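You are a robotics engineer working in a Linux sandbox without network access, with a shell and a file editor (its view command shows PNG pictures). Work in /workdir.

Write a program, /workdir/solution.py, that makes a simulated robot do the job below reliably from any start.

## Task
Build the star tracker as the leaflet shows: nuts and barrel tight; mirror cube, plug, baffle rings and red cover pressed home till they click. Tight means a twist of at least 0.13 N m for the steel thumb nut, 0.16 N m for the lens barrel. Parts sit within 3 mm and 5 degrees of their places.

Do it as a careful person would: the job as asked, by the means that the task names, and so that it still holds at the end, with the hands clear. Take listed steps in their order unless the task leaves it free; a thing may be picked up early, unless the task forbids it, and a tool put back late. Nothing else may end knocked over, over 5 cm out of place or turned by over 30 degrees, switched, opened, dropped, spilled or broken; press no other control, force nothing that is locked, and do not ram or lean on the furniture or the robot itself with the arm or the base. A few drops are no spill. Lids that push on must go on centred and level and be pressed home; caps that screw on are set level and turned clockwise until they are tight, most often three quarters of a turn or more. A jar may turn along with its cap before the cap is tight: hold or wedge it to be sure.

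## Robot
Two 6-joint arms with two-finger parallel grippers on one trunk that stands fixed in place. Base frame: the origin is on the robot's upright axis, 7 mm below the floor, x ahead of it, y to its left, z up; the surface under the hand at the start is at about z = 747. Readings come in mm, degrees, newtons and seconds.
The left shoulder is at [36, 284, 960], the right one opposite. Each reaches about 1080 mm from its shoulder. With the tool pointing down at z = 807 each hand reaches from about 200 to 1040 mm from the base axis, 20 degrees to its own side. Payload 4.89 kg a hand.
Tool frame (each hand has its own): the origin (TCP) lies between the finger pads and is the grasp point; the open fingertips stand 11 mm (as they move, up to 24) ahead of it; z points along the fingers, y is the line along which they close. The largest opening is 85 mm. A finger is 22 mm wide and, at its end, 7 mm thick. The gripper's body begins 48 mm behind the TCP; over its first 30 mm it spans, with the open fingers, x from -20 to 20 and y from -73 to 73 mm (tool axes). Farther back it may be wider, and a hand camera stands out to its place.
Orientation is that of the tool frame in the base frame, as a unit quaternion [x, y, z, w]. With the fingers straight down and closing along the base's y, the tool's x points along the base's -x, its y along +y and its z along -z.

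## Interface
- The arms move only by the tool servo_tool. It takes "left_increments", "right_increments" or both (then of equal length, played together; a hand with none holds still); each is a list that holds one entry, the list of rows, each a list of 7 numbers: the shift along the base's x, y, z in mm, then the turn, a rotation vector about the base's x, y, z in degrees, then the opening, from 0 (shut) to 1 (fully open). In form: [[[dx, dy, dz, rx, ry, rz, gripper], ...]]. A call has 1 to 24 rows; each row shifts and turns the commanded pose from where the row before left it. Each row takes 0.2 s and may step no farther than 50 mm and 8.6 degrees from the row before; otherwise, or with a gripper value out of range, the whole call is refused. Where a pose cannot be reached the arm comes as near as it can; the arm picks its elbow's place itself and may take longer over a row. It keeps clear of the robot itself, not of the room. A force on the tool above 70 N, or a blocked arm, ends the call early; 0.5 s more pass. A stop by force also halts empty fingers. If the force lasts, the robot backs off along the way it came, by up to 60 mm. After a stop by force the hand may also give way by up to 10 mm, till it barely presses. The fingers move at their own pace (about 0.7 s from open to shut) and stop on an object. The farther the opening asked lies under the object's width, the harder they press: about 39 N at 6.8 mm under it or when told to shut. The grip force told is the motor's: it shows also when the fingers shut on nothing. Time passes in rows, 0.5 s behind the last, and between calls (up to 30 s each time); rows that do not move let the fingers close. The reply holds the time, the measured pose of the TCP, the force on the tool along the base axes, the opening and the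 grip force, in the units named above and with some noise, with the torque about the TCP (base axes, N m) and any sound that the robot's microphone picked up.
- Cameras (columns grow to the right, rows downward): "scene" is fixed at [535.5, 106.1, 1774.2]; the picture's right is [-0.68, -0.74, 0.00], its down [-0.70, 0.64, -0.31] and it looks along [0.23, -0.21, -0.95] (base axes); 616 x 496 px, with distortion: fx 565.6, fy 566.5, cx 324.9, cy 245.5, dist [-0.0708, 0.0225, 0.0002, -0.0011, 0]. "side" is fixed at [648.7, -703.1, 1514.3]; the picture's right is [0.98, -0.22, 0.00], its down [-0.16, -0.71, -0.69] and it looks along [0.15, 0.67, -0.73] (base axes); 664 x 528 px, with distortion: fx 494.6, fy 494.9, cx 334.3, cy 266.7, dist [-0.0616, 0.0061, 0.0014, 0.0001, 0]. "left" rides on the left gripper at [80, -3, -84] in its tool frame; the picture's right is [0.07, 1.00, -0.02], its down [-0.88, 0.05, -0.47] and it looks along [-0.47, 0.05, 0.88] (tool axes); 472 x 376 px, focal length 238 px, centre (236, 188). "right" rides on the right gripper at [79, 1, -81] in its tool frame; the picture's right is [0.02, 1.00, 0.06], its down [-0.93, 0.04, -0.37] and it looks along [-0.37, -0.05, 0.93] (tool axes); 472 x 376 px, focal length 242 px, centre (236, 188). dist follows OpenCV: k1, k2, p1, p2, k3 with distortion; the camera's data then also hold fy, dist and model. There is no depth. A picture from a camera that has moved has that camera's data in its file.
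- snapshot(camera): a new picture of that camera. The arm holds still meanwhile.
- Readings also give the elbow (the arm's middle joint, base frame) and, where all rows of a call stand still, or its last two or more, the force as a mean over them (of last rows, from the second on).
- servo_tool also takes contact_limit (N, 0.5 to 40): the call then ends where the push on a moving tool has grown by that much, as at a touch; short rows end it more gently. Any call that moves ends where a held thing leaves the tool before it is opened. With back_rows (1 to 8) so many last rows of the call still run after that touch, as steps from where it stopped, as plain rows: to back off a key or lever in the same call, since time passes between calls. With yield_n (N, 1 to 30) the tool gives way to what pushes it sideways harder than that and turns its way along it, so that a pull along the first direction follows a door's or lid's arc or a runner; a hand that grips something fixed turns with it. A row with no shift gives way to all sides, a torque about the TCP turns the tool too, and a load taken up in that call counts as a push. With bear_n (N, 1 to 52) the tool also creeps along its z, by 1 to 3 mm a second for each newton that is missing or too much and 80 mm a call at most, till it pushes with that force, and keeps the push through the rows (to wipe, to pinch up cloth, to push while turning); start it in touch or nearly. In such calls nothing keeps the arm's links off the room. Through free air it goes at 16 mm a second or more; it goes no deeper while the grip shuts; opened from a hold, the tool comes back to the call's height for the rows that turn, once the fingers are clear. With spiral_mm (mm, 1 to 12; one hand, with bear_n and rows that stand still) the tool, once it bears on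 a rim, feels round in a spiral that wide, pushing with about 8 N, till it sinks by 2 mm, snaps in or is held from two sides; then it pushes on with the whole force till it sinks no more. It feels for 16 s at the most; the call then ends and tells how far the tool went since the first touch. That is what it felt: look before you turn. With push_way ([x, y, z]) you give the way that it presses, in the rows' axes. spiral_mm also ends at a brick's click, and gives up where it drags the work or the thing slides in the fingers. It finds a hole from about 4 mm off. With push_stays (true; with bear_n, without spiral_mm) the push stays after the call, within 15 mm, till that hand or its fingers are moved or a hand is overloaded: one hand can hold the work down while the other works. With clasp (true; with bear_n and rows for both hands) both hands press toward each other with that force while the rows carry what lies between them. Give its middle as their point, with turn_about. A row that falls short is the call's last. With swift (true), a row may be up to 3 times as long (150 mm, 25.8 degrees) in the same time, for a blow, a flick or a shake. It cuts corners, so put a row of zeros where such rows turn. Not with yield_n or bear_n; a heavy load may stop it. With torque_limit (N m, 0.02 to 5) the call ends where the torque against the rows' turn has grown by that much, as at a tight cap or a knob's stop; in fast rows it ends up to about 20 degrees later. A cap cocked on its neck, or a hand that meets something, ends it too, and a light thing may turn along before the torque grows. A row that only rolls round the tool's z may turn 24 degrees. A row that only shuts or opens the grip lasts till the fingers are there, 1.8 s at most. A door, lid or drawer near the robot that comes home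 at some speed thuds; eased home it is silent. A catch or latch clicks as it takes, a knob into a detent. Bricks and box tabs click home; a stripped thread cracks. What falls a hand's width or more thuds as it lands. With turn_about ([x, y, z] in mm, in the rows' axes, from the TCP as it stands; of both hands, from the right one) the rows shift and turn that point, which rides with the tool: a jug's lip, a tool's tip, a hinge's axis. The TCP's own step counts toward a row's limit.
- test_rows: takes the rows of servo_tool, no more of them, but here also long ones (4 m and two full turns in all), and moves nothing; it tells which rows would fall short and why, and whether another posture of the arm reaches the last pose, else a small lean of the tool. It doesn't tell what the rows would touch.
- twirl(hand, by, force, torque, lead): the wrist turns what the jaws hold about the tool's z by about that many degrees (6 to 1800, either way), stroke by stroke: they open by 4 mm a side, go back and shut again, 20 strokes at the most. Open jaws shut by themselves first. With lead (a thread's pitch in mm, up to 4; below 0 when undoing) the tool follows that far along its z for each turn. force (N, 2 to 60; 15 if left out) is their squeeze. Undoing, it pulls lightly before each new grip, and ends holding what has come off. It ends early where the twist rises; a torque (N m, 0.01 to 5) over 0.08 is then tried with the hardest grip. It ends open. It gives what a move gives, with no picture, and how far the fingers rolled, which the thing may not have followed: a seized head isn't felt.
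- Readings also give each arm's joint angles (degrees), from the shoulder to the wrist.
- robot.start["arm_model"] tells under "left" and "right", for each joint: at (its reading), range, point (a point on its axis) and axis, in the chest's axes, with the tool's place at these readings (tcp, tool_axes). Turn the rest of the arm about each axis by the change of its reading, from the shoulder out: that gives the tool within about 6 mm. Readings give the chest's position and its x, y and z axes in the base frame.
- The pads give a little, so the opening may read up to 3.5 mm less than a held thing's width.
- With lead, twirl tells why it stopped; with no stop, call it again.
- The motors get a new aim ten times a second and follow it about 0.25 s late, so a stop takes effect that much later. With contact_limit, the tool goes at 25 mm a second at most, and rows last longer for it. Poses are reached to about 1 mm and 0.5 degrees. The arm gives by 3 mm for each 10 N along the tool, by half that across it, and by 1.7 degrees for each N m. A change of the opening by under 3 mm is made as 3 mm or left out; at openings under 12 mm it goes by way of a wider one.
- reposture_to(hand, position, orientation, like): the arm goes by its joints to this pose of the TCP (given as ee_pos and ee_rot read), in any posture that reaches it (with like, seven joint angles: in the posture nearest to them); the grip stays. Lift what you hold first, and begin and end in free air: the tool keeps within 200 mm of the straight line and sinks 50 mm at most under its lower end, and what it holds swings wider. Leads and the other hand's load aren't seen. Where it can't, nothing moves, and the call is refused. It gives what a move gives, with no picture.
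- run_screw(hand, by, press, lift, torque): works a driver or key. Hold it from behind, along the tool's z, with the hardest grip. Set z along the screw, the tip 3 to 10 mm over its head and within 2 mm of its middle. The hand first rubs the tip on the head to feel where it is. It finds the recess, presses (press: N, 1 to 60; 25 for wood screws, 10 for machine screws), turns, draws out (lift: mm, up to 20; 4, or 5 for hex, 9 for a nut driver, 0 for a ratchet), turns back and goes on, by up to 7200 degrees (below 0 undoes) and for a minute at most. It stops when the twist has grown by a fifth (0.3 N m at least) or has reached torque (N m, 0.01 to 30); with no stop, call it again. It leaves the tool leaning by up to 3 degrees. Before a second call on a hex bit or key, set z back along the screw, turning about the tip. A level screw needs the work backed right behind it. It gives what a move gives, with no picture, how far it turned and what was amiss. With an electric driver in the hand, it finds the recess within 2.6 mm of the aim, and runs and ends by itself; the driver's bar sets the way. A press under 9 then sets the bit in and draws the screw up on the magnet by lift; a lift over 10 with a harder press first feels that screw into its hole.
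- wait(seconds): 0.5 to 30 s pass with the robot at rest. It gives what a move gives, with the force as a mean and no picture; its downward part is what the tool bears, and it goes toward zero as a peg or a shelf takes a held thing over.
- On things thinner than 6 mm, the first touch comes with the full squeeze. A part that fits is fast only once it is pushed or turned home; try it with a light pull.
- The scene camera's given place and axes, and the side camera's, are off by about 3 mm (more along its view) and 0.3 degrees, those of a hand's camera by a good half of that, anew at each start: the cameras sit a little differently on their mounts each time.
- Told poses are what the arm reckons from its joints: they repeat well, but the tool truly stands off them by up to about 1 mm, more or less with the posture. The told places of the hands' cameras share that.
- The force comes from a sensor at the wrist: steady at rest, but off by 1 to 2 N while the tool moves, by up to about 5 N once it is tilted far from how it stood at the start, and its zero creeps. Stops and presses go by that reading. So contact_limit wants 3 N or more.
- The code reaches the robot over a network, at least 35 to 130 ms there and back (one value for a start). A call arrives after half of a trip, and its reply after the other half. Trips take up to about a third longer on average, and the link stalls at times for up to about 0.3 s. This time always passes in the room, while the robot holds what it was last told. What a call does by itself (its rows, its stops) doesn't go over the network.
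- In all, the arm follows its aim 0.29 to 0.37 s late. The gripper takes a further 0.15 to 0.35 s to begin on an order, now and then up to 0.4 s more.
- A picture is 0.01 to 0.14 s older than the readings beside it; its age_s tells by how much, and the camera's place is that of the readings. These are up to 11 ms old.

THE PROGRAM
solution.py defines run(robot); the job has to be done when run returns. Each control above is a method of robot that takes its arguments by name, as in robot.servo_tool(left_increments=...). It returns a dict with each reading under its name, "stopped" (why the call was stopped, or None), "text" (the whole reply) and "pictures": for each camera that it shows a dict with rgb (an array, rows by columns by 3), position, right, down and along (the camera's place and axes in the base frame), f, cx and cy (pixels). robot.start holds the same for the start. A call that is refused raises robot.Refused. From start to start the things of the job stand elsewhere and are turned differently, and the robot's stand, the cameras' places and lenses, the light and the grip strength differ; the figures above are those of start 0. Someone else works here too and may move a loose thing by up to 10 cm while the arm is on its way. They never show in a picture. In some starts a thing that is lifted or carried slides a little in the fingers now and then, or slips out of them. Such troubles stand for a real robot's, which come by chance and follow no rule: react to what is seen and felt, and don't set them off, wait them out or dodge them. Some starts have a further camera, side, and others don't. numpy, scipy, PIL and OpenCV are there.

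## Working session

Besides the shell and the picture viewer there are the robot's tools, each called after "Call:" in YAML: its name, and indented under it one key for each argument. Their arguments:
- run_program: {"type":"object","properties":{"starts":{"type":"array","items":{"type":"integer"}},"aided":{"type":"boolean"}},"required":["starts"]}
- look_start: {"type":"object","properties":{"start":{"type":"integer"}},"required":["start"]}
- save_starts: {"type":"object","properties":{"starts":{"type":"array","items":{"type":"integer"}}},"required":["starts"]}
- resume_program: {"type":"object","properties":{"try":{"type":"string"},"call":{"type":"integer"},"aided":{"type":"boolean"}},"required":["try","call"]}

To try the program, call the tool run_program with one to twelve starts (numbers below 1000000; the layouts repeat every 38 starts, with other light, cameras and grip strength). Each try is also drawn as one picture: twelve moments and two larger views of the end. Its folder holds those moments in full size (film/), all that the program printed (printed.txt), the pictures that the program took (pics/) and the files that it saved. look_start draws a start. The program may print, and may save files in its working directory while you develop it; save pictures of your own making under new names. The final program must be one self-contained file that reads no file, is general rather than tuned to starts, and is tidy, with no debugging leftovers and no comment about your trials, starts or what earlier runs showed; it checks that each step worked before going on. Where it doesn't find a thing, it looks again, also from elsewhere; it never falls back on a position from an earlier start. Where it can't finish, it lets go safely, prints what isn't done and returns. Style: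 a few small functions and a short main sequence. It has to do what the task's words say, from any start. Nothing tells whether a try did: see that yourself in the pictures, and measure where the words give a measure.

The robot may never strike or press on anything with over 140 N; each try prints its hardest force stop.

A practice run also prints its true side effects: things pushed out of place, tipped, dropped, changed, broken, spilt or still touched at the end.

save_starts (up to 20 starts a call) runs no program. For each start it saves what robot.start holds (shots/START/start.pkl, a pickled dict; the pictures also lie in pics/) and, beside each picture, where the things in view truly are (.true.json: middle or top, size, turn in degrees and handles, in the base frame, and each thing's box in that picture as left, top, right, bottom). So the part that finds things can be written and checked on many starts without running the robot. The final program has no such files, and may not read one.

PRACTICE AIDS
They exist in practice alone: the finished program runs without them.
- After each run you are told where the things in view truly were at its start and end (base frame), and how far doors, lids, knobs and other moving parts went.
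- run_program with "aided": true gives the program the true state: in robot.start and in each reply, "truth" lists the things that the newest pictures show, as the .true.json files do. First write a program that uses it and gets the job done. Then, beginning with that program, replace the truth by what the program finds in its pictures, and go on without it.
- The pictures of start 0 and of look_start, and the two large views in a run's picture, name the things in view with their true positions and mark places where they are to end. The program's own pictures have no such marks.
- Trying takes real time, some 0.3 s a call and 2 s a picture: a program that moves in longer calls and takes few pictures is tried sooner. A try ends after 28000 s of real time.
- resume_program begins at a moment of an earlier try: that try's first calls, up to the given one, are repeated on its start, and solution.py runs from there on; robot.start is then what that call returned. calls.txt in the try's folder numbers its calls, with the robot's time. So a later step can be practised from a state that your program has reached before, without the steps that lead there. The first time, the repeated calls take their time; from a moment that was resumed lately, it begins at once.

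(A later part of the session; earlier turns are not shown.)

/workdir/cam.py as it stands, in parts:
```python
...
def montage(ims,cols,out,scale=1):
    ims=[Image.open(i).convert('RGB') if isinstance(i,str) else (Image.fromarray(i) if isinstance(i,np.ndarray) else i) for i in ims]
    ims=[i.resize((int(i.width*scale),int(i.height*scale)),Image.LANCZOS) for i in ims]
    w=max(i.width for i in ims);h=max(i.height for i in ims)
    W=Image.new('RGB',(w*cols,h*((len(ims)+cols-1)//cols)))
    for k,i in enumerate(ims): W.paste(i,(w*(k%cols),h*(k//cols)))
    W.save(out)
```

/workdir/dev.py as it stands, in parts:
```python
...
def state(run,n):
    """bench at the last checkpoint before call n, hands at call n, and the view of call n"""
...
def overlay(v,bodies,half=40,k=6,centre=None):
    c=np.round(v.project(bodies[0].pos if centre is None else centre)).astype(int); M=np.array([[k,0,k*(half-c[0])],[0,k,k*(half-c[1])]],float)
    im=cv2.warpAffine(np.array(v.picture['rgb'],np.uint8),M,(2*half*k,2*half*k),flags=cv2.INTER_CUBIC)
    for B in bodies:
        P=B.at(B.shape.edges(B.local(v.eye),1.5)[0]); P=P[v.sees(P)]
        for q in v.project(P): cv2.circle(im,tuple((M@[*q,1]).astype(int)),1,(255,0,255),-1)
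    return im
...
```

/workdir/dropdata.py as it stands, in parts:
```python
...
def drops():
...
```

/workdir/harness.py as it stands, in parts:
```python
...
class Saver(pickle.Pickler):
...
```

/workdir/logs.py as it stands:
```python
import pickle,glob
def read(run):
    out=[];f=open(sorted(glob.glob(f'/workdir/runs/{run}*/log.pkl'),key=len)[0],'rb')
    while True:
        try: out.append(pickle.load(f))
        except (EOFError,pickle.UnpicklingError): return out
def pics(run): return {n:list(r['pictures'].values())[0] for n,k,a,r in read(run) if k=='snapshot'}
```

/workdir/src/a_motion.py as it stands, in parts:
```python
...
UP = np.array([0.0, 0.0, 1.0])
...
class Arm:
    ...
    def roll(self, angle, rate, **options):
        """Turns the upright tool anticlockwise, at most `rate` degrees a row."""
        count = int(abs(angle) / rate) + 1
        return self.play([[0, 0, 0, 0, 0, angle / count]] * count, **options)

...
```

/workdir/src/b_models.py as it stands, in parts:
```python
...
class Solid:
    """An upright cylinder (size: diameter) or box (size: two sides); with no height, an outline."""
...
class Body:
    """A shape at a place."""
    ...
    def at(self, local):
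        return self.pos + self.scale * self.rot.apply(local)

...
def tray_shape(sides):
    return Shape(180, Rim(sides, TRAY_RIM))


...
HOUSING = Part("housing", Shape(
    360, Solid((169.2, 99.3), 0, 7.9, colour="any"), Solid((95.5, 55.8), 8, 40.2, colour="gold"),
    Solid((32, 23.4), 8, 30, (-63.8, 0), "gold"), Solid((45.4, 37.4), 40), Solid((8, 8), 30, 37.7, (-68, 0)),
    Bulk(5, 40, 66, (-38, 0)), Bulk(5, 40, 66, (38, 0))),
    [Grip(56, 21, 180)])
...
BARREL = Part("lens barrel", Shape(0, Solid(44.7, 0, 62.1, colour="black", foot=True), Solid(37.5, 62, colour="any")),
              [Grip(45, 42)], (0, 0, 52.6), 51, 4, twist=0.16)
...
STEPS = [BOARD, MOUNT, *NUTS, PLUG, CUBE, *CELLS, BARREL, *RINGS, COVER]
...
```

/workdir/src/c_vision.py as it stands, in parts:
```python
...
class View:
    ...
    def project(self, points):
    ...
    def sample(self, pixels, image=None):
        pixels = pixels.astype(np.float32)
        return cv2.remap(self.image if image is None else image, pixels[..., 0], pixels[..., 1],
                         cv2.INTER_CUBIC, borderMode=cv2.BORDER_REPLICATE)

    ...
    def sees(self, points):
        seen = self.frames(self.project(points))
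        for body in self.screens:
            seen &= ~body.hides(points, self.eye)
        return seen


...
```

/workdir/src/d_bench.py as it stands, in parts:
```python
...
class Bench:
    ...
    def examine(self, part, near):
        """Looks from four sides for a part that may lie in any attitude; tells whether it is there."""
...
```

```bash
cd /workdir && cat src/f_fitting.py; cat harness.py; cat drops2.py
```

```text
# ---------------------------------------------------------------- fitting

def seat_pose(bench, hand):
    """The tool's pose with its load in the seat, turned as little as the part allows."""
    part, housing = hand.part, bench.housing
    poses = [hand.pose_for(housing.at(part.seat), housing.rot * turn(part.yaw + yaw))
             for yaw in range(0, 360, part.shape.period or 180)]
    return min(poses, key=lambda pose: (pose[1] * tool(housing.yaw + 170).inv()).magnitude())


def check_load(hand, view):
    """Looks how the load sits in the fingers, and allows for it if it has slid down."""
    if not hand.has_load():
        raise Trouble(f"the {hand.part.name} slipped out")
    held = hand.held
    options = dict(shift=(0, 0.5, 2), tilt=(0.5, 2, 0.5), scale=0.02, axes=hand.rot.as_matrix().T, spans=WIDE_SPANS)
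    support, seen = best_fit(held, view, AROUND[:1], **options)
    slid_support, slid = best_fit(held, view, np.outer((-3, -6), UP), **options)
    if slid_support > support + 0.15:
        support, seen = slid_support, slid
    slide = held.pos[2] - seen.pos[2]
    if support < 0.5 or slide < -2.5 or np.degrees((seen.rot * held.rot.inv()).magnitude()) > 6:
        raise Trouble(f"the {hand.part.name} sits askew in the fingers")
    if slide > 2.2:
        hand.load.pos[2] += slide


def line_up(bench, hand, way):
    """Holds the load just short of its seat, which it enters along `way`; gives the tool's place at the seat."""
    entry = hand.part.entry * bench.scale
    for _ in range(3):
        aim, rot = seat_pose(bench, hand)
        bench.travel(hand, aim - (entry + 12) * way + 12 * UP, rot)
        view = hand.view()
        check_load(hand, view)
        view.screens.append(hand.held)
        if not check_housing(bench, view):
            _, seen = best_offer(bench.photograph().find(bench.housing.shape, bench.table, bench.scale))
            bench.bodies[HOUSING.name] = seen or bench.housing
            continue
        pos, rot = seat_pose(bench, hand)
        if level_distance(pos, aim) < 15:
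            for gap in (12, 7, 3):
                hand.move(pos - (entry + gap) * way, rot, 8)
            return pos
    raise Trouble("the housing is not where it was")


def lower_into_seat(bench, hand):
    part = hand.part
    depth = line_up(bench, hand, -UP)[2] + part.proud * bench.scale
    hand.touch((depth - 4 - hand.pos[2]) * UP)
    hand.press(8)
    if hand.pos[2] > depth + 2.5:
        hand.press(20 if part.clicks else 10, spiral_mm=3)
    if hand.pos[2] > depth + 2.5 and not clicked(hand) or not hand.has_load():
        raise Trouble(f"the {part.name} did not go in")
    return depth


def clicked(hand):
    return "snap" in hand.heard or "click" in hand.heard


def screw_down(bench, hand, part):
    """Turns a part in its seat clockwise, stroke by stroke; tells whether it ends tight."""
    grip = part.grips[0]
    gap = grip.width * bench.scale + 8

    def stroke(angle, rate, twist):
        hand.roll(min(angle, 158 - hand.posture(hand.pos, hand.rot)[2]), 22)
        hand.jaws(0)
        stopped = hand.roll(-angle, rate, torque_limit=twist)
        hand.jaws(gap)
        return "torque" in (stopped or "")

    hand.jaws(gap)
    hand.move(*grip_pose(bench.seated, grip, hand.yaw, 0), step=8)
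    if not any(stroke(315, 20, 0.1) for _ in range(14)):
        return False
    stroke(50, 3, part.twist + 0.08)
    return any(stroke(30, 2, part.twist + 0.02) for _ in range(3))


def press_home(bench, hand, part):
    """Rests the fingertips on a part in its seat and presses if it has not clicked; gives how much too high it stands."""
    width = part.grips[0].width
    height = max(solid.high for solid in part.shape.solids if abs(2 * solid.half[1] - width) < 1)
    opening = 0 if part in (CUBE, COVER) else max(12, width * bench.scale - 13)
    top = bench.seated.at([0, 0, height]) + tip_lead(opening) * UP
    hand.move(np.r_[top[:2], max(top[2], hand.pos[2] + height - part.grips[0].tip) + 7], step=10)
    hand.jaws(opening)
    hand.touch(top - 5 * UP - hand.pos, step=2)
    excess = hand.pos[2] - top[2]
    for force in (36, 52):
        if part.clicks and not clicked(hand) and 0.7 < excess < 7:
            hand.press(force)
    hand.opening += 4
    hand.move(hand.pos + 15 * UP, step=15)
    return excess


def set_in(bench, hand, part):
    """Puts the load into its seat from above and lets go of it."""
    depth = lower_into_seat(bench, hand)
    for force in (18, 27, 36, 45, 52):
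        if part.clicks and not clicked(hand) and hand.pos[2] > depth - 7:
            hand.press(force)
    if part.twist:
        hand.roll(-90, 15, torque_limit=0.1)
    hand.relax()
    release(bench, hand)


def release(bench, hand):
    seat = np.r_[hand.held.pos[:2], bench.housing.at(hand.part.seat)[2]]
    bench.fitter, bench.seated = hand, Body(hand.part.shape, seat, bench.housing.rot, bench.scale)
    hand.part = None
    hand.jaws(hand.width + 8)


def push_plug(bench, hand, way):
    """Pushes the plug, straight and ever harder, while the other hand backs the housing."""
    backer, unloaded = bench.hands[1], hand.force
    backer.opening = 24
    bench.travel(backer, *backing_pose(bench.housing, 6))
    backer.touch(-9 * way, 3, 1)
    hand.touch(12 * way, 3, 1)
    for force in (8, 16, 25, 33, 40, 46, 52, 52):
        if not clicked(hand):
            aside = hand.force - unloaded
            hand.press(force, way, 0.25 * (aside - (aside @ way) * way))
    hand.relax()
    backer.move(backer.pos + 10 * way)
    bench.park(but=hand)


def plug_in(bench, hand, part):
    """Pushes the plug home; one that sticks half way is gripped afresh and pushed again."""
    way = heading(bench.housing.yaw + part.yaw)
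    line_up(bench, hand, way)
    for _ in range(3):
        push_plug(bench, hand, way)
        if clicked(hand):
            break
        hand.move(hand.pos - 20 * way, step=5)
        check_housing(bench, hand.view())
        (pos, rot), way = seat_pose(bench, hand), heading(bench.housing.yaw + part.yaw)
        if level_distance(pos, hand.pos) > 11:
            raise Trouble("the plug missed its socket")
        hand.jaws(hand.width + 8)
        hand.move(pos - 4 * way, rot, 4)
        hand.jaws(0)
    release(bench, hand)
    hand.move(hand.pos + 50 * UP, step=10)


def take_back(bench, hand, part, excess):
    """Takes a part that sits too high out of its seat again."""
    body, bench.seated = bench.seated.carried(excess * UP, turn(0)), None
    width = part.grips[0].width * bench.scale
    hand.roll(-150 - hand.posture(hand.pos, hand.rot)[2], 22)
    grasp = Grasp(0, hand, *grip_pose(body, part.grips[0], body.yaw + 90 * np.ceil((hand.yaw - body.yaw) / 90), 0),
                  width, width + 12, True)
    seize(bench, part, body, grasp)
    if part.twist:
        hand.roll(150 - hand.posture(hand.pos, hand.rot)[2], 15)
    if hand.touch(8 * UP):
        release(bench, hand)


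def make_fast(bench, hand, part):
    """Screws or presses a part in its seat home; tells whether it is there and holds."""
    tight = not part.twist or screw_down(bench, hand, part)
    excess = press_home(bench, hand, part)
    if part.clicks and clicked(hand):
        return True
    if excess > 1.8:
        take_back(bench, hand, part, excess)
    elif excess < -2.5:
        bench.seated = None
    return tight and -2.5 < excess < (0.7 if part.clicks else 1.8)


def build_in(bench, part):
    if bench.seated is None:
        hand = fetch(bench, part)
        hand.heard = ""
        (plug_in if part is PLUG else set_in)(bench, hand, part)
    if not (clicked(bench.fitter) if part is PLUG else make_fast(bench, bench.fitter, part)):
        raise Trouble(f"the {part.name} is not home")
    bench.seated = None
    bench.housing.shape = Shape(360, *bench.housing.shape.solids, *(s.moved(*part.seat) for s in part.shape.solids))


def recover(bench):
    """Empties the hands and lifts them clear."""
    for hand in bench.hands:
        if hand.resting:
            continue
        hand.play([STILL])
        if hand.has_load():
            put_aside(bench, hand)
            continue
        if hand.part is not None:
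            bench.lose(hand.part, hand.pos)
        hand.part = None
        hand.jaws(hand.width + 8)
        hand.move(hand.pos + 30 * UP, step=10)


def attempt(bench, step, *arguments):
    for _ in range(ATTEMPTS):
        try:
            step(bench, *arguments)
            return True
        except Trouble as trouble:
            print("Trying again:", trouble)
        try:
            recover(bench)
        except Trouble as trouble:
            print("While letting go:", trouble)
    return False


def run(robot):
    bench, to_do = Bench(robot), list(STEPS)
    if attempt(bench, set_up):
        while to_do and attempt(bench, build_in, to_do[0]):
            to_do.pop(0)
    attempt(bench, Bench.park)
    print("Not done: " + ", ".join(part.name for part in to_do) if to_do else "The star tracker is built.")

# ---- practice harness
import pickle, os, time, sys, io, traceback
np.set_printoptions(precision=1,suppress=True,linewidth=170)
class Recorder:
    def __init__(s,robot,n=0,log=True):
        s.r,s.n,s.start,s.Refused,s.clock=robot,n,robot.start,robot.Refused,0
        s.f=open('log.pkl' if log else os.devnull,'wb'); pickle.dump((n,'start',{},robot.start),s.f)
    def __getattr__(s,k):
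        def call(**a):
            r=getattr(s.r,k)(**a); s.n+=1; s.clock=r.get('clock',s.clock)
            pickle.dump((s.n,k,a,r),s.f); s.f.flush()
            if r.get('heard'): say('HEARD',r['heard'])
            return r
        return call
REC=None
def say(*a): print(f'[{REC.n} {REC.clock:.0f}s]' if REC else '',*a)
def short(x):
    if isinstance(x,Part): return x.name
    if isinstance(x,Grasp): return f'{x.hand.name} c{x.cost:.1f} {x.pos} {x.hand.lean_and_yaw(x.pos,x.rot)[[0,1,3]]} o{x.opening-x.width:.0f} {x.ready}'
    if isinstance(x,Body): return f'{x.pos}/{x.yaw:.1f}'
    if isinstance(x,Shape): return next((p.name for p in STEPS if p.shape is x),'H')
    if isinstance(x,Hand): return f'{x.name[0]}{x.pos}w{x.width}'
    if isinstance(x,float): return f'{x:.2f}'
    if isinstance(x,tuple): return ' '.join(map(short,x))
    return str(x) if isinstance(x,(str,int,bool,np.ndarray)) else ''
def trace(owner,name,when=lambda *a,**k:True,extra=lambda *a,**k:''):
    f=owner[name] if isinstance(owner,dict) else getattr(owner,name)
    def g(*a,**k):
        r=f(*a,**k)
        if when(*a,**k): say(name,short(a),k or '','->',short(r),extra(*a,**k))
        return r
    owner.__setitem__(name,g) if isinstance(owner,dict) else setattr(owner,name,g)
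_fit=fit
def fit(body,views,*a,**k):
    p,r=body.pos.copy(),body.rot; s=_fit(body,views,*a,**k); who=sys._getframe(1).f_code.co_name
    if who in FITLOG: say('fit',who,short(body),'d',body.pos-p,(body.rot*r.inv()).as_rotvec(degrees=True),f'sup {s:.2f}',(views[0].trim[:3],body.scale) if who in('calibrate',) else '')
    return s
FITLOG=('calibrate','take_housing','check_load')
_best_fit=best_fit
def best_fit(body,*a,**k):
    s,B=_best_fit(body,*a,**k); who=sys._getframe(1).f_code.co_name
    if FITLOG and who in('check_load','check_housing','map_parts'): say('best',who,short(B),'d',B.pos-body.pos,(B.rot*body.rot.inv()).as_rotvec(degrees=True),f'sup {s:.2f}')
    return s,B
def traces():
    G=globals()
    for n in ('plan_grasp','seize','press_home','work_place','set_down','feel_height','line_up'): trace(G,n)
    trace(Bench,'spot',lambda s,sh,v,n,slack:slack>10); trace(Arm,'press',extra=lambda s,*a,**k:f'{s.force} {s.reply[s.name+"_ft_torque"]}'); trace(Arm,'roll',lambda s,a,r,**k:k and (s.reply['stopped'] or r<10),lambda s,*a,**k:(s.reply[s.name+'_ft_torque'][2],s.reply[s.name+'_joint angles'][-1]))
    trace(Bench,'examine',extra=lambda s,p,n:(short(s.bodies[p.name]),round(s.bodies[p.name].lean)) if p.name in s.bodies else '')
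    trace(Bench,'survey',extra=lambda s,m,parts:{p.name:short(s.bodies.get(p.name)) for p in parts})
class Saver(pickle.Pickler):
    def persistent_id(s,o):
        if isinstance(o,Recorder): return ('robot',0)
        if isinstance(o,type) and globals().get(o.__name__) is o: return ('class',o.__name__)
        for i,p in enumerate([HOUSING]+STEPS):
            if o is p: return ('part',i)
            if o is p.shape: return ('shape',i)
class Loader(pickle.Unpickler):
    def persistent_load(s,k):
        return REC if k[0]=='robot' else globals()[k[1]] if k[0]=='class' else ([HOUSING]+STEPS)[k[1]] if k[0]=='part' else ([HOUSING]+STEPS)[k[1]].shape
_run,_attempt=run,attempt
def attempt(bench,step,*a):
    global RESUME
    key=a[0].name if a else step.__name__
    if RESUME:
        n,at,b=Loader(open(RESUME,'rb')).load()
        if at!=key: return True
        bench.__dict__.update(b.__dict__); REC.n=n; RESUME=None
    say('=====',key,time.strftime('%H:%M:%S'),f'cpu {time.process_time():.0f}')
    if LIVE: Saver(open(f'state{REC.n}.pkl','wb')).dump((REC.n,key,bench))
    if key==UNTIL: raise SystemExit
    return _attempt(bench,step,*a)
def run(robot):
    global REC
    REC=Recorder(robot,log=LIVE); traces(); out=sys.stdout
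    if LIVE: sys.stdout=open('out.txt','w',buffering=1)
    try: _run(REC)
    except SystemExit: pass
    except Exception: print(traceback.format_exc(limit=-2))
    finally:
        sys.stdout=out
        if LIVE: print(''.join(l.replace('Trying again: the ','').replace('arm fell short: stopped in','').split(';')[0].rstrip()[:150]+' | ' for l in open('out.txt') if not l.startswith('['))[-900:])
LIVE=True; UNTIL=None; RESUME=None

_line_up,DROPPED=line_up,[]
def line_up(bench,hand,way):
    part=hand.part; rng=np.random.default_rng(int(bench.robot.start['left_ee_pos'][0]*100)+STEPS.index(part))
    if part.name in DROPPED or part is CUBE or rng.random()>DROP_RATE: return _line_up(bench,hand,way)
    DROPPED.append(part.name); kind=rng.random()
    ok=lambda p: hand.reaches(p+120*UP,hand.rot,40) and bench.map.read(bench.map.to_edge,p)>110
    others=[b for n,b in bench.bodies.items() if ok(b.pos) and n!='housing']
    if kind<0.15:
        pos,rot=seat_pose(bench,hand); bench.travel(hand,pos-(part.entry*bench.scale+12)*way+12*UP,rot)
    else:
        if others and kind<0.65:
            o=others[rng.integers(len(others))]; rim=o.at(o.shape.solids[0].plan.rim(4)[0]); p=rim[rng.integers(len(rim))]
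            w=p-o.pos; p=p+w/np.linalg.norm(w)*rng.uniform(0.1,0.5)*part.shape.radius
        else:
            rim=np.array([p for t in bench.trays for p in t.at(t.shape.solids[0].rim(10)[0]) if ok(p)]); p=rim[rng.integers(len(rim))]+rng.normal(0,3,3)
        pos=np.r_[p[:2],hand.pos[2]]; pos[2]+=rng.uniform(10,25)-bench.headroom(pos+hand.rot.apply(hand.points()))
        bench.travel(hand,pos,hand.rot)
    hand.jaws(hand.width+10)
    raise Trouble(f'the DROP {part.name}')
```

```bash
cd /workdir && ls runs | tail -30; cat why.sh; cat dev.py; cat ed.py; cat crop.py; cat calls.py
```

```text
016_start3
016_start31
016_start4
016_start6
016_start7
016_start9
017_start39
017_start54
017_start55
017_start57
017_start58
017_start59
017_start60
017_start61
017_start63
017_start64
017_start65
017_start66
018_start29
018_start30
018_start32
018_start33
018_start34
018_start35
019_start29
019_start30
019_start32
019_start33
019_start35
019_start36
#!/bin/bash
# why.sh run lines pattern
grep -v "spot  \(small\|large\|.* lens cell\)" /workdir/runs/$1/out.txt | grep -B${2:-3} "${3:-^Trying\|^While}" | sed 's/np.float64//; s/array//; s/  */ /g; s/; the commanded pose.*one//' | cut -c1-130 | grep -v '^--'
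"""common dev prelude: exec(open('dev.py').read())"""
import sys,json,glob
exec(''.join(open(f).read() for f in sorted(glob.glob('/workdir/src/*.py')))+open('/workdir/harness.py').read())
from cam import load,montage
from logs import read
FITLOG=()
def state(run,n):
    """bench at the last checkpoint before call n, hands at call n, and the view of call n"""
    global REC
    d=sorted(glob.glob(f'/workdir/runs/{run}*'),key=len)[0]; L=read(run)
    k=max(m for m in (int(f.split('state')[-1][:-4]) for f in glob.glob(d+'/state*.pkl')) if m<=n)
    b=Loader(open(f'{d}/state{k}.pkl','rb')).load()[2]; v=h=None
    for m,kind,a,r in L:
        if m>n: break
        for g in b.hands:
            if g.name+'_increments' in a: g.reply=r
        if kind=='snapshot':
            h=next((g for g in b.hands if g.name==a['camera']),None); p=r['pictures'][a['camera']]
            v=View(p,h.trim,[Body(gripper_shape(h.width),h.pos,h.rot)]) if h else View(p,b.scene_trim)
    return b,h,v
def overlay(v,bodies,half=40,k=6,centre=None):
    c=np.round(v.project(bodies[0].pos if centre is None else centre)).astype(int); M=np.array([[k,0,k*(half-c[0])],[0,k,k*(half-c[1])]],float)
    im=cv2.warpAffine(np.array(v.picture['rgb'],np.uint8),M,(2*half*k,2*half*k),flags=cv2.INTER_CUBIC)
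    for B in bodies:
        P=B.at(B.shape.edges(B.local(v.eye),1.5)[0]); P=P[v.sees(P)]
        for q in v.project(P): cv2.circle(im,tuple((M@[*q,1]).astype(int)),1,(255,0,255),-1)
    return im
if os.path.exists('/workdir/v/b.png'): os.remove('/workdir/v/b.png')
"""tiny edit helpers: sub(file letter, old, new), put(file letter, first marker, end marker, text)"""
import glob
def _p(k): return glob.glob(f'/workdir/src/{k}_*.py')[0] if len(k)==1 else '/workdir/'+k
def sub(k,a,b):
    s=open(_p(k)).read(); assert s.count(a)==1,(s.count(a),a); open(_p(k),'w').write(s.replace(a,b))
def put(k,a,b,t):
    s=open(_p(k)).read(); i=s.index(a); j=s.index(b,i+1) if b else len(s); open(_p(k),'w').write(s[:i]+t+s[j:])
"""crop.py run x,y,w,h zoom cols call..."""
import sys,os
from cam import *
from logs import pics
if os.path.exists('v/b.png'): os.remove('v/b.png')
run=sys.argv[1]; x,y,w,h=map(int,sys.argv[2].split(',')); k=float(sys.argv[3]); cols=int(sys.argv[4])
P=pics(run); ims=[]
for n in sys.argv[5:]:
    n=min(P,key=lambda m:abs(m-int(n))); im=np.ascontiguousarray(np.array(P[n]['rgb'],np.uint8)[y:y+h,x:x+w]); cv2.putText(im,str(n),(2,12),0,.4,(255,255,0)); ims.append(im)
montage(ims,cols,'v/b.png',k)
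"""calls.py run first last"""
import sys,numpy as np
from logs import read
np.set_printoptions(precision=1,suppress=True,linewidth=170)
L=read(sys.argv[1]); last={}
for n,k,a,r in L:
    h='right' if 'right_increments' in a and 'left_increments' not in a or a.get('hand')=='right' else 'left'
    if h+'_ee_pos' in r:
        p=np.array(r[h+'_ee_pos'])
        if int(sys.argv[2])<=n<=int(sys.argv[3]):
            rows=np.array(a.get(h+'_increments',[[[0]*7]])[0])
            print(n,r['clock'],h[0],k[:5],len(rows),'cmd',rows[:,:6].sum(0),'err',p-last.get(h,p)-rows[:,:3].sum(0),'at',p,'F',r[h+'_ft_force'],'Tz',r[h+'_ft_torque'][2],'w',r[h+'_grip_width'],*[f'{x[:4]}={y}' for x,y in a.items() if 'incre' not in x and x!='push_way'],(r['stopped'] or '')[:60],r.get('heard',''))
        for g in('left','right'): last[g]=np.array(r[g+'_ee_pos'])
    elif int(sys.argv[2])<=n<=int(sys.argv[3]): print(n,k,r.get('heard',''))
```

```bash
cd /workdir && for s in 29 35 36; do echo "#### $s"; awk '/===== lens barrel/{f=1} f' runs/019_start$s/out.txt | grep -v "spot  \|best check_housing\|plan_grasp" | sed 's/np.float64//; s/array//; s/  */ /g' | cut -c1-150 | head -42; done
```

```text
#### 29
[425 880s] ===== lens barrel 12:10:48 cpu 102
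[431 890s] seize lens barrel [774. -81.2 739.5]/-14.9 left c0.1 [774. -81.2 801.1] [ 0. 0. -15.] o12 True -> l[774.3 -81.3 801.2]w42.5 
Trying again: the DROP lens barrel
[446 919s] examine lens barrel [828. 460.8 735.2] -> True ('[827.7 460.4 806.6]/65.0', 180)
[451 938s] seize lens barrel [827.7 460.4 806.6]/65.0 left c30.9 [820.2 459. 785.7] [ 5.9 -34.6 10.1] o12 False -> l[820.2 458.4 785.5]w42.0 
[456 950s] set_down l[808. 416.4 799.4]w54.3 [807.6 406.8 739.5] 90 -> 
[464 965s] examine lens barrel [807.6 406.8 735.2] -> True ('[808.4 433.9 761.2]/0.2', 90)
[470 986s] seize lens barrel [808.4 433.9 761.2]/0.2 left c24.9 [807.2 380.2 778.6] [29.9 -4. 91.4] o12 False -> l[807.7 379.6 778.6]w42.5 
[475 997s] set_down l[804.1 391.4 823.7]w55.2 [807.6 374.4 739.5] 0 -> 
[481 1009s] seize lens barrel [808.5 373.5 739.5]/15.2 left c0.1 [808.5 373.5 801.1] [ 0. 0. 15.] o12 True -> l[808.9 372.5 801. ]w42.5 
[484 1014s] best check_load [716. 49.8 859.3]/-0.8 d [-0. 0.1 2. ] [ 0.2 -1. 0. ] sup 0.85
[484 1014s] best check_load [716. 49.8 859.2]/-0.8 d [-0. 0.1 1.9] [ 0.2 -1. 0. ] sup 0.84
[487 1019s] line_up l[717. 50.3 896.8]w42.5 [-0. -0. -1.] -> [717.1 50. 846.3] 
[489 1022s] press l[716.9 50.1 887.4]w42.5 8 -> [-0.9 0.2 7.1] [0.06, 0.21, 0.0]
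[490 1039s] press l[719.6 50.8 887.3]w42.5 10 {'spiral_mm': 3} -> [-2.6 -0.3 7.2] [0.02, 0.21, 0.04]
Trying again: the lens barrel did not go in
[495 1047s] set_down l[722.3 159.2 825.9]w55.2 [721.2 158.4 735.2] 0 -> 
[501 1056s] seize lens barrel [722.5 159.6 735.2]/0.2 left c0.1 [722.5 159.6 796.8] [ 0. 0. -0.] o12 True -> l[723. 159.4 797.1]w42.5 
[504 1060s] best check_load [717. 49.4 858.5]/-0.8 d [0. 0.5 1.4] [ 0.1 -1. 0. ] sup 0.82
[504 1060s] best check_load [717. 49.4 858.4]/-0.8 d [0. 0.4 1.3] [ 0. -1. 0.] sup 0.82
[507 1064s] line_up l[717.6 49.9 898.2]w42.5 [-0. -0. -1.] -> [717.5 50.5 846.7] 
[509 1067s] press l[717.7 49.8 888. ]w42.5 8 -> [-1.2 0.1 7.2] [0.11, 0.13, 0.0]
[510 1084s] press l[717.8 52.4 887.8]w42.5 10 {'spiral_mm': 3} -> [-2.8 -3.6 7.3] [0.03, 0.13, 0.01]
Trying again: the lens barrel did not go in
[512 1088s] HEARD thud
[515 1092s] set_down l[723.2 160. 827.2]w55.2 [721.2 158.4 735.2] 0 -> 
[521 1101s] seize lens barrel [722.9 160.5 735.2]/-0.2 left c0.1 [722.9 160.5 796.8] [0. 0. 0.] o12 True -> l[723.2 159.9 796.9]w42.5 
[524 1105s] best check_load [716.2 50.2 859.9]/-0.2 d [0. 0.1 2.6] [ 0.3 -1.1 0. ] sup 0.86
[524 1105s] best check_load [716.2 50.2 859.7]/-0.2 d [0. 0.1 2.3] [ 0.3 -1. 0. ] sup 0.85
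Trying again: the lens barrel sits askew in the fingers
[529 1113s] set_down l[722.1 158.4 826.8]w55.2 [721.2 158.4 735.2] 0 -> 
[535 1122s] seize lens barrel [722.3 158.6 735.2]/-0.2 left c0.1 [722.3 158.6 796.8] [0. 0. 0.] o12 True -> l[722.2 158.4 796.5]w42.5 
[538 1126s] best check_load [717.3 50.4 857.5]/-0.2 d [-0. -0.5 0.9] [-0.3 -1.1 -0. ] sup 0.86
[538 1126s] best check_load [717.3 50.4 857.5]/-0.2 d [-0. -0.6 0.9] [-0.3 -1.1 -0. ] sup 0.87
[541 1130s] line_up l[715.6 50.7 897.6]w42.5 [-0. -0. -1.] -> [716.3 50.4 846.1] 
[543 1134s] press l[716.2 50.6 883.7]w42.5 8 -> [ 0. -0.4 7.5] [0.2, 0.08, 0.0]
[544 1140s] press l[718.2 51.4 877.9]w42.5 10 {'spiral_mm': 3} -> [ 0.4 -1.2 0. ] [0.11, 0.05, -0.02]
Trying again: the lens barrel did not go in
[549 1148s] set_down l[721. 158.9 826.6]w55.2 [721.2 158.4 735.2] 0 -> 
[555 1157s] seize lens barrel [721.4 158.2 735.2]/0.0 left c0.1 [721.4 158.2 796.8] [ 0. 0. -0.] o12 True -> l[721.4 158. 797.3]w42.5 
[558 1161s] best check_load [716.4 50.6 858.3]/-0.4 d [0. 0. 1.5] [ 0.3 -1.2 0. ] sup 0.82
[558 1161s] best check_load [716.4 50.5 858.1]/-0.4 d [0. 0. 1.2] [ 0.3 -1.1 0. ] sup 0.82
#### 35
[419 873s] ===== lens barrel 12:10:20 cpu 95
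[425 883s] seize lens barrel [839.4 32.7 737.1]/-14.9 left c0.0 [839.4 32.7 799.6] [ 0. 0. -15.] o12 True -> l[839.4 32. 799. ]w43.5 
Trying again: the DROP lens barrel
[439 908s] examine lens barrel [762.4 164.8 732.8] -> True ('[762.6 164.7 845.8]/65.0', 179)
[444 931s] seize lens barrel [762.6 164.7 845.8]/65.0 left c31.1 [755.4 167.1 823.6] [-12.4 -32.8 -19.8] o12 False -> l[754.3 167.4 823.9]w43.5 
[449 942s] set_down l[728.8 269.9 794.9]w55.9 [721.2 266.4 732.8] 30 -> 
[457 958s] examine lens barrel [721.2 266.4 732.8] -> True ('[747.6 281.4 754.4]/-60.1', 90)
[463 981s] seize lens barrel [747.6 281.4 754.4]/-60.1 left c25.1 [701.1 252.1 771.1] [ 19.8 -23.7 29. ] o12 False -> l[700.8 252.6 770.7]w43.5 
[468 991s] set_down l[713.9 274.5 818.3]w55.6 [699.6 266.4 732.8] 0 -> 
[474 1002s] seize lens barrel [700. 266.3 732.8]/-0.1 left c0.0 [700. 266.3 795.3] [ 0. 0. -0.] o12 True -> l[700.3 266. 795.2]w43.5 
[477 1006s] best check_load [761.9 165.7 858.3]/13.3 d [-0.1 0.3 0.9] [ 0.4 -0.8 -0. ] sup 0.81
[477 1006s] best check_load [761.9 165.7 858.2]/13.3 d [-0.1 0.3 0.8] [ 0.4 -0.8 -0. ] sup 0.81
[480 1010s] line_up l[761.5 164.1 898.8]w43.5 [-0. -0. -1.] -> [761.4 164.2 846.2] 
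[482 1014s] press l[761.9 164. 896.1]w43.5 8 -> [-0.7 0.5 7.1] [-0.02, -0.01, -0.01]
[483 1025s] press l[761.7 163.9 888.8]w43.5 10 {'spiral_mm': 3} -> [0.8 0.6 1.9] [-0.06, 0.15, -0.01]
Trying again: the lens barrel did not go in
[488 1033s] set_down l[894.9 191.3 824.8]w55.6 [894. 190.8 732.8] 0 -> 
[494 1041s] seize lens barrel [894.5 191.1 732.8]/0.1 left c0.0 [894.5 191.1 795.3] [0. 0. 0.] o12 True -> l[894.5 191.2 795.2]w43.5 
[497 1045s] best check_load [760.7 164.6 857.7]/13.4 d [-0.1 0.4 0.6] [ 0.2 -0.8 0. ] sup 0.74
[497 1045s] best check_load [760.7 164.6 857.6]/13.4 d [-0.1 0.4 0.5] [ 0.3 -0.9 0. ] sup 0.78
[500 1050s] line_up l[761.8 163.7 898.5]w43.5 [-0. -0. -1.] -> [761.6 164.1 846.2] 
[502 1053s] press l[761.8 164.6 895.8]w43.5 8 -> [0.5 0.4 6.8] [-0.05, 0.27, -0.01]
[503 1055s] press l[760.3 164. 888.9]w43.5 10 {'spiral_mm': 3} -> [ 1.5 -0.8 2.5] [0.04, 0.24, -0.01]
Trying again: the lens barrel did not go in
[508 1064s] set_down l[894.4 191. 825.1]w55.6 [894. 190.8 732.8] 0 -> 
[514 1073s] seize lens barrel [893.3 191.1 732.8]/0.2 left c0.0 [893.3 191.1 795.3] [0. 0. 0.] o12 True -> l[893.8 190.9 795.3]w43.5 
[517 1077s] best check_load [762.5 164.5 857.9]/13.3 d [-0. 0.1 0.7] [ 0.4 -1. 0. ] sup 0.76
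[517 1077s] best check_load [762.5 164.5 857.8]/13.3 d [-0. 0.1 0.5] [ 0.4 -1.1 0. ] sup 0.79
[520 1087s] line_up l[761.7 164.6 898.5]w43.5 [-0. -0. -1.] -> [762.1 164.3 846.3] 
[522 1091s] press l[761.9 164.3 889.2]w43.5 8 -> [-0.6 0.1 7.4] [0.09, 0.15, -0.01]
[523 1108s] press l[762.2 166.5 888.8]w43.5 10 {'spiral_mm': 3} -> [-1.4 -3.6 7.3] [-0.12, 0.18, 0.02]
Trying again: the lens barrel did not go in
[528 1116s] set_down l[895.1 192.8 825.1]w55.6 [894. 190.8 732.8] 0 -> 
[534 1124s] seize lens barrel [894.4 192.8 732.8]/0.5 left c0.0 [894.4 192.8 795.3] [ 0. 0. -0.] o12 True -> l[894.8 193. 795.4]w43.5 
[537 1128s] best check_load [762.1 164.2 860. ]/13.4 d [ 0.1 -0.3 2.6] [ 0.5 -0.8 0. ] sup 0.76
[537 1128s] best check_load [762.1 164.2 859.8]/13.4 d [ 0.1 -0.3 2.4] [ 0.5 -0.7 0. ] sup 0.77
Trying again: the lens barrel sits askew in the fingers
[542 1137s] set_down l[894.7 190.7 825.3]w55.6 [894. 190.8 732.8] 0 -> 
[548 1146s] seize lens barrel [894.5 191. 732.8]/0.0 left c0.0 [894.5 191. 795.3] [0. 0. 0.] o12 True -> l[894.9 190.8 795.4]w43.5 
[551 1150s] best check_load [761.3 164.7 859.7]/13.4 d [ 0. -0.1 2.1] [ 0.4 -1.1 0. ] sup 0.80
[551 1150s] best check_load [761.3 164.7 859.5]/13.4 d [ 0. -0.1 1.9] [ 0.4 -1. 0. ] sup 0.79
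[554 1160s] line_up l[761. 163.9 899.1]w43.5 [-0. -0. -1.] -> [761.4 164. 846.4] 
#### 36
[424 910s] ===== lens barrel 12:11:37 cpu 105
[432 930s] seize lens barrel [ 799.5 -193.4 740.8]/-0.5 right c0.0 [ 799.5 -193.4 802.2] [0. 0. 0.] o12 True -> r[ 799.6 -193.7 801.9]w41.5 
Trying again: the DROP lens barrel
[446 958s] examine lens barrel [760. -22.2 736.5] -> True ('[759.6 -22.9 846.4]/65.1', 180)
[451 981s] seize lens barrel [759.6 -22.9 846.4]/65.1 right c30.9 [752. -24.3 825.8] [ 5.9 -34.4 10.2] o12 False -> r[752. -24.5 825.9]w42.0 
[456 993s] set_down r[ 718.2 -126.9 796.2]w53.9 [ 710.4 -122.4 736.5] 330 -> 
[465 1013s] examine lens barrel [ 710.4 -122.4 736.5] -> True ('[ 734.3 -129.9 757.4]/59.4', 89)
[470 1033s] seize lens barrel [ 734.3 -129.9 757.4]/59.4 right c25.2 [ 687.2 -105.1 775.2] [ -9.5 -28.5 -31.7] o12 False -> r[ 687.3 -105.1 775. ]w42.
[475 1044s] set_down r[ 701.8 -145.8 820.8]w53.6 [ 688.8 -133.2 736.5] 0 -> 
[481 1056s] seize lens barrel [ 688.9 -133.4 736.5]/15.1 right c0.0 [ 688.9 -133.4 797.9] [ 0. 0. 15.] o12 True -> r[ 688.7 -133.5 798.2]w42.0 
[484 1060s] best check_load [759.1 -22.8 858.3]/0.6 d [0. 0.4 0.9] [ 0.1 -1. 0. ] sup 0.86
[484 1060s] best check_load [759.1 -22.8 858.2]/0.6 d [0. 0.4 0.8] [ 0. -1.1 0. ] sup 0.85
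[487 1065s] line_up r[759.1 -22.9 898.2]w42.0 [-0. -0. -1.] -> [759. -23.2 847.5] 
[489 1068s] press r[759.1 -23.1 889.5]w42.0 8 -> [-3. -0.6 7.1] [-0.09, -0.17, 0.01]
[490 1085s] press r[760.3 -21.7 888.1]w42.0 10 {'spiral_mm': 3} -> [-4.9 -0.6 7.9] [0.12, -0.13, 0.04]
Trying again: the lens barrel did not go in
[495 1094s] set_down r[ 699.1 -134.6 828.3]w53.9 [ 699.6 -133.2 736.5] 0 -> 
[501 1103s] seize lens barrel [ 699.2 -134.5 736.5]/-0.3 right c0.1 [ 699.2 -134.5 797.9] [ 0. 0. -0.] o12 True -> r[ 699.3 -134.4 797.2]w42.0 
[504 1108s] best check_load [758.9 -23.5 858.5]/1.1 d [ 0. -0.1 0.5] [-0.3 -1.1 -0. ] sup 0.90
[504 1108s] best check_load [758.9 -23.5 858.4]/1.1 d [ 0. -0.1 0.4] [-0.3 -1.1 -0. ] sup 0.89
[507 1112s] line_up r[759.3 -22.5 898.1]w42.0 [-0. -0. -1.] -> [759.9 -23. 846.5] 
[509 1116s] press r[759.5 -22.5 887.3]w42.0 8 -> [-2.1 -1.7 7.6] [0.09, -0.02, 0.04]
[510 1133s] press r[760.5 -20.3 887.3]w42.0 10 {'spiral_mm': 3} -> [-4.2 -5.1 8.6] [-0.23, -0.06, 0.04]
Trying again: the lens barrel did not go in
[515 1141s] set_down r[ 699.8 -131.6 827.2]w53.9 [ 699.6 -133.2 736.5] 0 -> 
[521 1150s] seize lens barrel [ 698.8 -131.1 736.5]/-0.2 right c0.1 [ 698.8 -131.1 797.9] [ 0. 0. -0.] o12 True -> r[ 699.3 -130.9 798. ]w42.0 
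[524 1154s] best check_load [760. -22.9 858.3]/1.3 d [-0. 0.1 0.6] [-0.2 -1.1 0. ] sup 0.87
[524 1154s] best check_load [760. -22.9 858.1]/1.3 d [-0. 0.1 0.5] [-0.2 -1.1 0. ] sup 0.86
[527 1159s] line_up r[759.8 -23.1 898.2]w42.0 [-0. -0. -1.] -> [759.9 -23.2 847.3] 
[529 1162s] press r[760.4 -23. 894.3]w42.0 8 -> [-1.5 -0.9 5.8] [-0.07, -0.19, 0.03]
[530 1179s] press r[759.9 -21.1 894.1]w42.0 10 {'spiral_mm': 3} -> [-0.4 -5. 8.7] [-0.29, -0.07, 0.01]
Trying again: the lens barrel did not go in
[535 1187s] set_down r[ 698.6 -131.4 828.4]w53.9 [ 699.6 -133.2 736.5] 0 -> 
[541 1196s] seize lens barrel [ 696.9 -130.1 736.5]/-0.1 right c0.1 [ 696.9 -130.1 797.9] [0. 0. 0.] o12 True -> r[ 696.6 -130.3 797.2]w41.5 
[544 1201s] best check_load [758.7 -22.5 858. ]/0.9 d [-0. 0.4 0.4] [-0. -1.1 -0. ] sup 0.86
[544 1201s] best check_load [758.7 -22.5 857.7]/0.9 d [-0. 0.3 0.2] [-0.1 -1.1 -0. ] sup 0.87
[547 1205s] line_up r[759. -23.4 897.4]w41.5 [-0. -0. -1.] -> [759. -23.1 846.5] 
[549 1210s] press r[759.3 -23. 877.1]w41.5 8 -> [-2.7 -0.9 6.8] [-0.12, -0.17, 0.0]
[550 1227s] press r[758.9 -21.3 876.9]w41.5 10 {'spiral_mm': 3} -> [-3.4 -6.1 8.2] [-0.22, -0.01, 0.04]
Trying again: the lens barrel did not go in
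[555 1235s] set_down r[ 710.4 -120.1 841.5]w53.9 [ 710.4 -122.4 736.5] 0 -> 
Trying again: the lens barrel is not where it seemed to be
```

```bash
cd /workdir && cat > t13.py <<'EOF'
exec(open('dev.py').read())
from logs import pics
run='019_start29'
P=pics(run); print([n for n in P if 425<=n<=485])
ims=[]
for n,c in [(427,[774,-81,775]),(443,[827.7,460.4,775]),(445,[827.7,460.4,775]),(461,[808,403,761]),(462,[808,403,761]),(463,[808,403,761]),(464,[808,403,761]),(458,[808,403,761]),(477,[808.5,373.5,775])]:
    n=min(P,key=lambda m:abs(m-n))
    b,h,v=state(run,n); im=overlay(v,[],half=60,k=3,centre=np.array(c,float)); cv2.putText(im,str(n),(2,12),0,.5,(255,255,0)); ims.append(im)
montage(ims,3,'v/b.png',1)
EOF
python3 t13.py
```

```text
[427, 440, 442, 444, 446, 458, 460, 462, 464, 477, 484]
```

View /workdir/v/b.png

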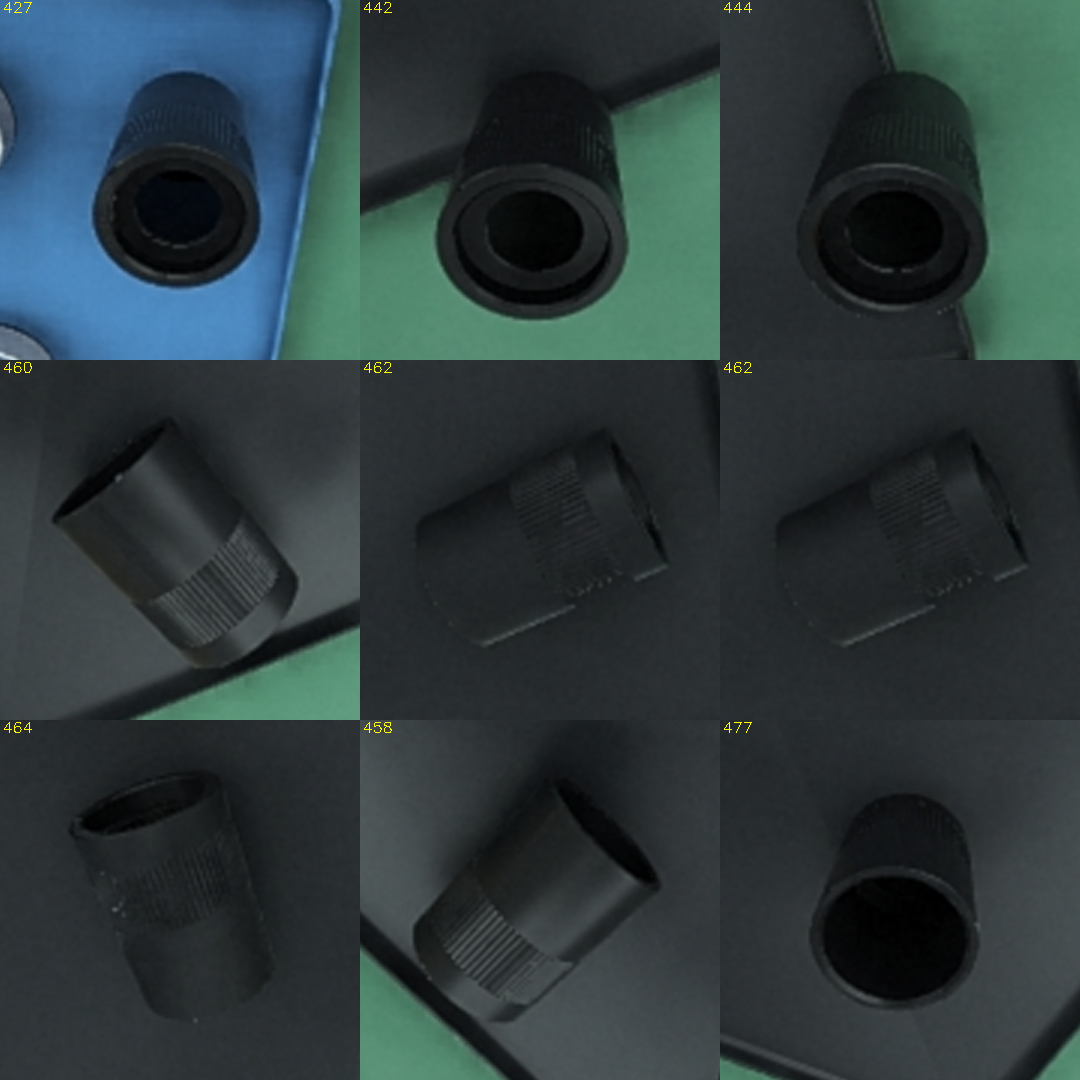

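```bash
cd /workdir && cat t12.py; cat dropdata.py; cat logs.py; grep -h "examine lens barrel" runs/019_*/out.txt | cut -c1-120; grep -c "examine lens barrel" runs/019_*/out.txt
```

```text
exec(open('/workdir/dropdata.py').read())
from multiprocessing import Pool
cv2.setNumThreads(1)
D=drops()
def one(i):
    d,b,part,near,views,scene,t,bodies=D[i]; c=np.array(t['centre']); t0=time.process_time()
    b.bodies={n:Body(next(p.shape for p in [HOUSING]+STEPS if p.name==n),B.pos,B.rot,B.scale) for n,B in bodies.items() if n[-1]!='x'}; b.look_round=lambda *a:views; b.clues={}
    b.trays=[Body(tray_shape(2*B.shape.solids[0].half),B.pos,B.rot) for B in b.trays]
    if not b.examine(part,near): return f'{i} {part.name} NONE'
    B=b.bodies[part.name]; e=np.linalg.norm(B.middle-c); t1=time.process_time()
    try:
        g=plan_grasp(b,part); s=f'c{g.cost:.0f} L{slant(g.rot.apply(-UP)):.0f}'
        h=g.hand; h.reply=dict(h.reply); h.reply[h.name+'_ee_pos']=g.pos+20*UP; h.reply[h.name+'_ee_rot']=g.rot.as_quat(); h.reply[h.name+'_grip_width']=g.width
        h.part,h.load=part,B.relative_to(g.pos,g.rot); del b.bodies[part.name]
        spot,yaw=put_aside(b,h); s+=f'>{slant(landing_pose(h,spot,yaw)[1].apply(-UP)):.0f} d{level_distance(spot,g.pos):.0f}'
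    except Trouble as x: s=str(x)
    return f"{i} {part.name.split()[-1]} {t['tilt']:.0f}/{B.lean:.0f} {s} {t1-t0:.0f}/{time.process_time()-t1:.0f}s"+(f' <<<e{e:.0f}' if e>4 or abs(t['tilt']-B.lean)>8 else '')
set_down=lambda b,h,spot,yaw:(spot,yaw)
I=eval(sys.argv[1]) if len(sys.argv)>1 else range(39)
print(' | '.join(Pool(2).map(one,I)))
exec(open('dev.py').read())
def drops():
    out=[]
    for d in sorted(glob.glob('runs/018*')):
        bench,cases=Loader(open(d+'/drops.pkl','rb')).load()
        for part,near,views,scene,truth,bodies in cases:
            name={'red cover':'baffle cover'}.get(part.name,'steel thumb nut' if 'nut' in part.name else part.name)
            T=[t for t in truth if t['name']==name and not any('nut' in n and n[-1]!='x' and level_distance(b.pos,np.array(t['centre']))<6 for n,b in bodies.items() if 'nut' in name)]
            if T: out.append((d[-2:],bench,part,near,views,scene,min(T,key=lambda t:level_distance(np.array(t['centre']),near)),bodies))
    return out
import pickle,glob
def read(run):
    out=[];f=open(sorted(glob.glob(f'/workdir/runs/{run}*/log.pkl'),key=len)[0],'rb')
    while True:
        try: out.append(pickle.load(f))
        except (EOFError,pickle.UnpicklingError): return out
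def pics(run): return {n:list(r['pictures'].values())[0] for n,k,a,r in read(run) if k=='snapshot'}
runs/019_start29/out.txt:0
runs/019_start30/out.txt:0
runs/019_start32/out.txt:0
runs/019_start33/out.txt:0
runs/019_start35/out.txt:0
runs/019_start36/out.txt:0
```

```bash
cd /workdir && cat > t14.py <<'EOF'
exec(open('/workdir/dropdata.py').read())
import re
def roughness(body,views,heights=(36,41,46)):
    out=[]
    for view in views:
        rim=Solid(45.5,0).rim(0.7)[0]
        for h in heights:
            P=body.at(rim+h*UP); n=body.rot.apply(rim)/22.75; to=view.eye-P; to/=np.linalg.norm(to,axis=1,keepdims=True)
            seen=view.sees(P)&((n*to).sum(1)>0.1)
            g=view.sample(view.project(P)[None])[0].mean(axis=-1)
            r=np.abs(2*g-np.roll(g,1)-np.roll(g,-1))
            out+=list(r[seen])
    return np.mean(out) if out else 0, np.median(out) if out else 0
cases=[]
D=drops()
for i,(d,b,part,near,views,scene,t,bodies) in enumerate(D):
    if part is BARREL:
        b.bodies={n:Body(next(p.shape for p in [HOUSING]+STEPS if p.name==n),B.pos,B.rot,B.scale) for n,B in bodies.items() if n[-1]!='x'}
        b.trays=[Body(tray_shape(2*B.shape.solids[0].half),B.pos,B.rot) for B in b.trays]
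        import copy; cases.append((f'018 {i} tilt {t["tilt"]:.0f}',copy.copy(b),near,views))
for d in sorted(glob.glob('runs/019_*')):
    for l in open(d+'/out.txt'):
        m=re.match(r'\[(\d+) .*examine +lens barrel \[(.*?)\]',l)
        if m and int(m[1])<480:
            n=int(m[1]); run=d.split('/')[1]
            S=[state(run,k) for k in (n-6,n-4,n-2,n)]; b=S[0][0]; b.bodies.pop('lens barrel',None)
            cases.append((f'{run} {n}',b,np.array(m[2].split(),float),[s[2] for s in S]))
out=[]
for name,b,near,views in cases:
    b.look_round=lambda *a:views
    if b.examine(BARREL,near):
        B=b.bodies.pop(BARREL.name); F=Body(B.shape,B.at([0,0,62]),B.rot*Rot.from_euler('x',180,degrees=True),B.scale)
        print(name,f'lean {B.lean:.0f}',np.array(roughness(B,views))*10,np.array(roughness(F,views))*10)
        out.append((name,B,views))
    else: print(name,'none')
Saver(open('t14.pkl','wb')).dump(out)
EOF
python3 t14.py
```

```text
018 5 tilt 90 lean 90 [32.5 15.9] [6.4 4.6]
018 13 tilt 90 lean 90 [123.7  41.5] [11.4  8.3]
018 21 tilt 90 lean 90 [34.8 12.8] [6.  4.5]
018 28 tilt 90 lean 90 [38.3 16.4] [5.9 4.6]
018 36 tilt 180 lean 180 [32.1 21.8] [11.4  4.6]
019_start29 446 lean 180 [5.4 4. ] [21.2 14.6]
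019_start29 464 lean 90 [4.7 3.3] [22.2  8.8]
019_start32 424 lean 90 [48.6 19.6] [5.2 3.7]
019_start35 439 lean 179 [6.1 4.4] [15.6 12.4]
019_start35 457 lean 90 [4.5 3.3] [6.  4.5]
019_start36 446 lean 180 [9.4 6.2] [21.4 16.1]
019_start36 465 lean 89 [5.4 4.3] [11.5  7.2]
```

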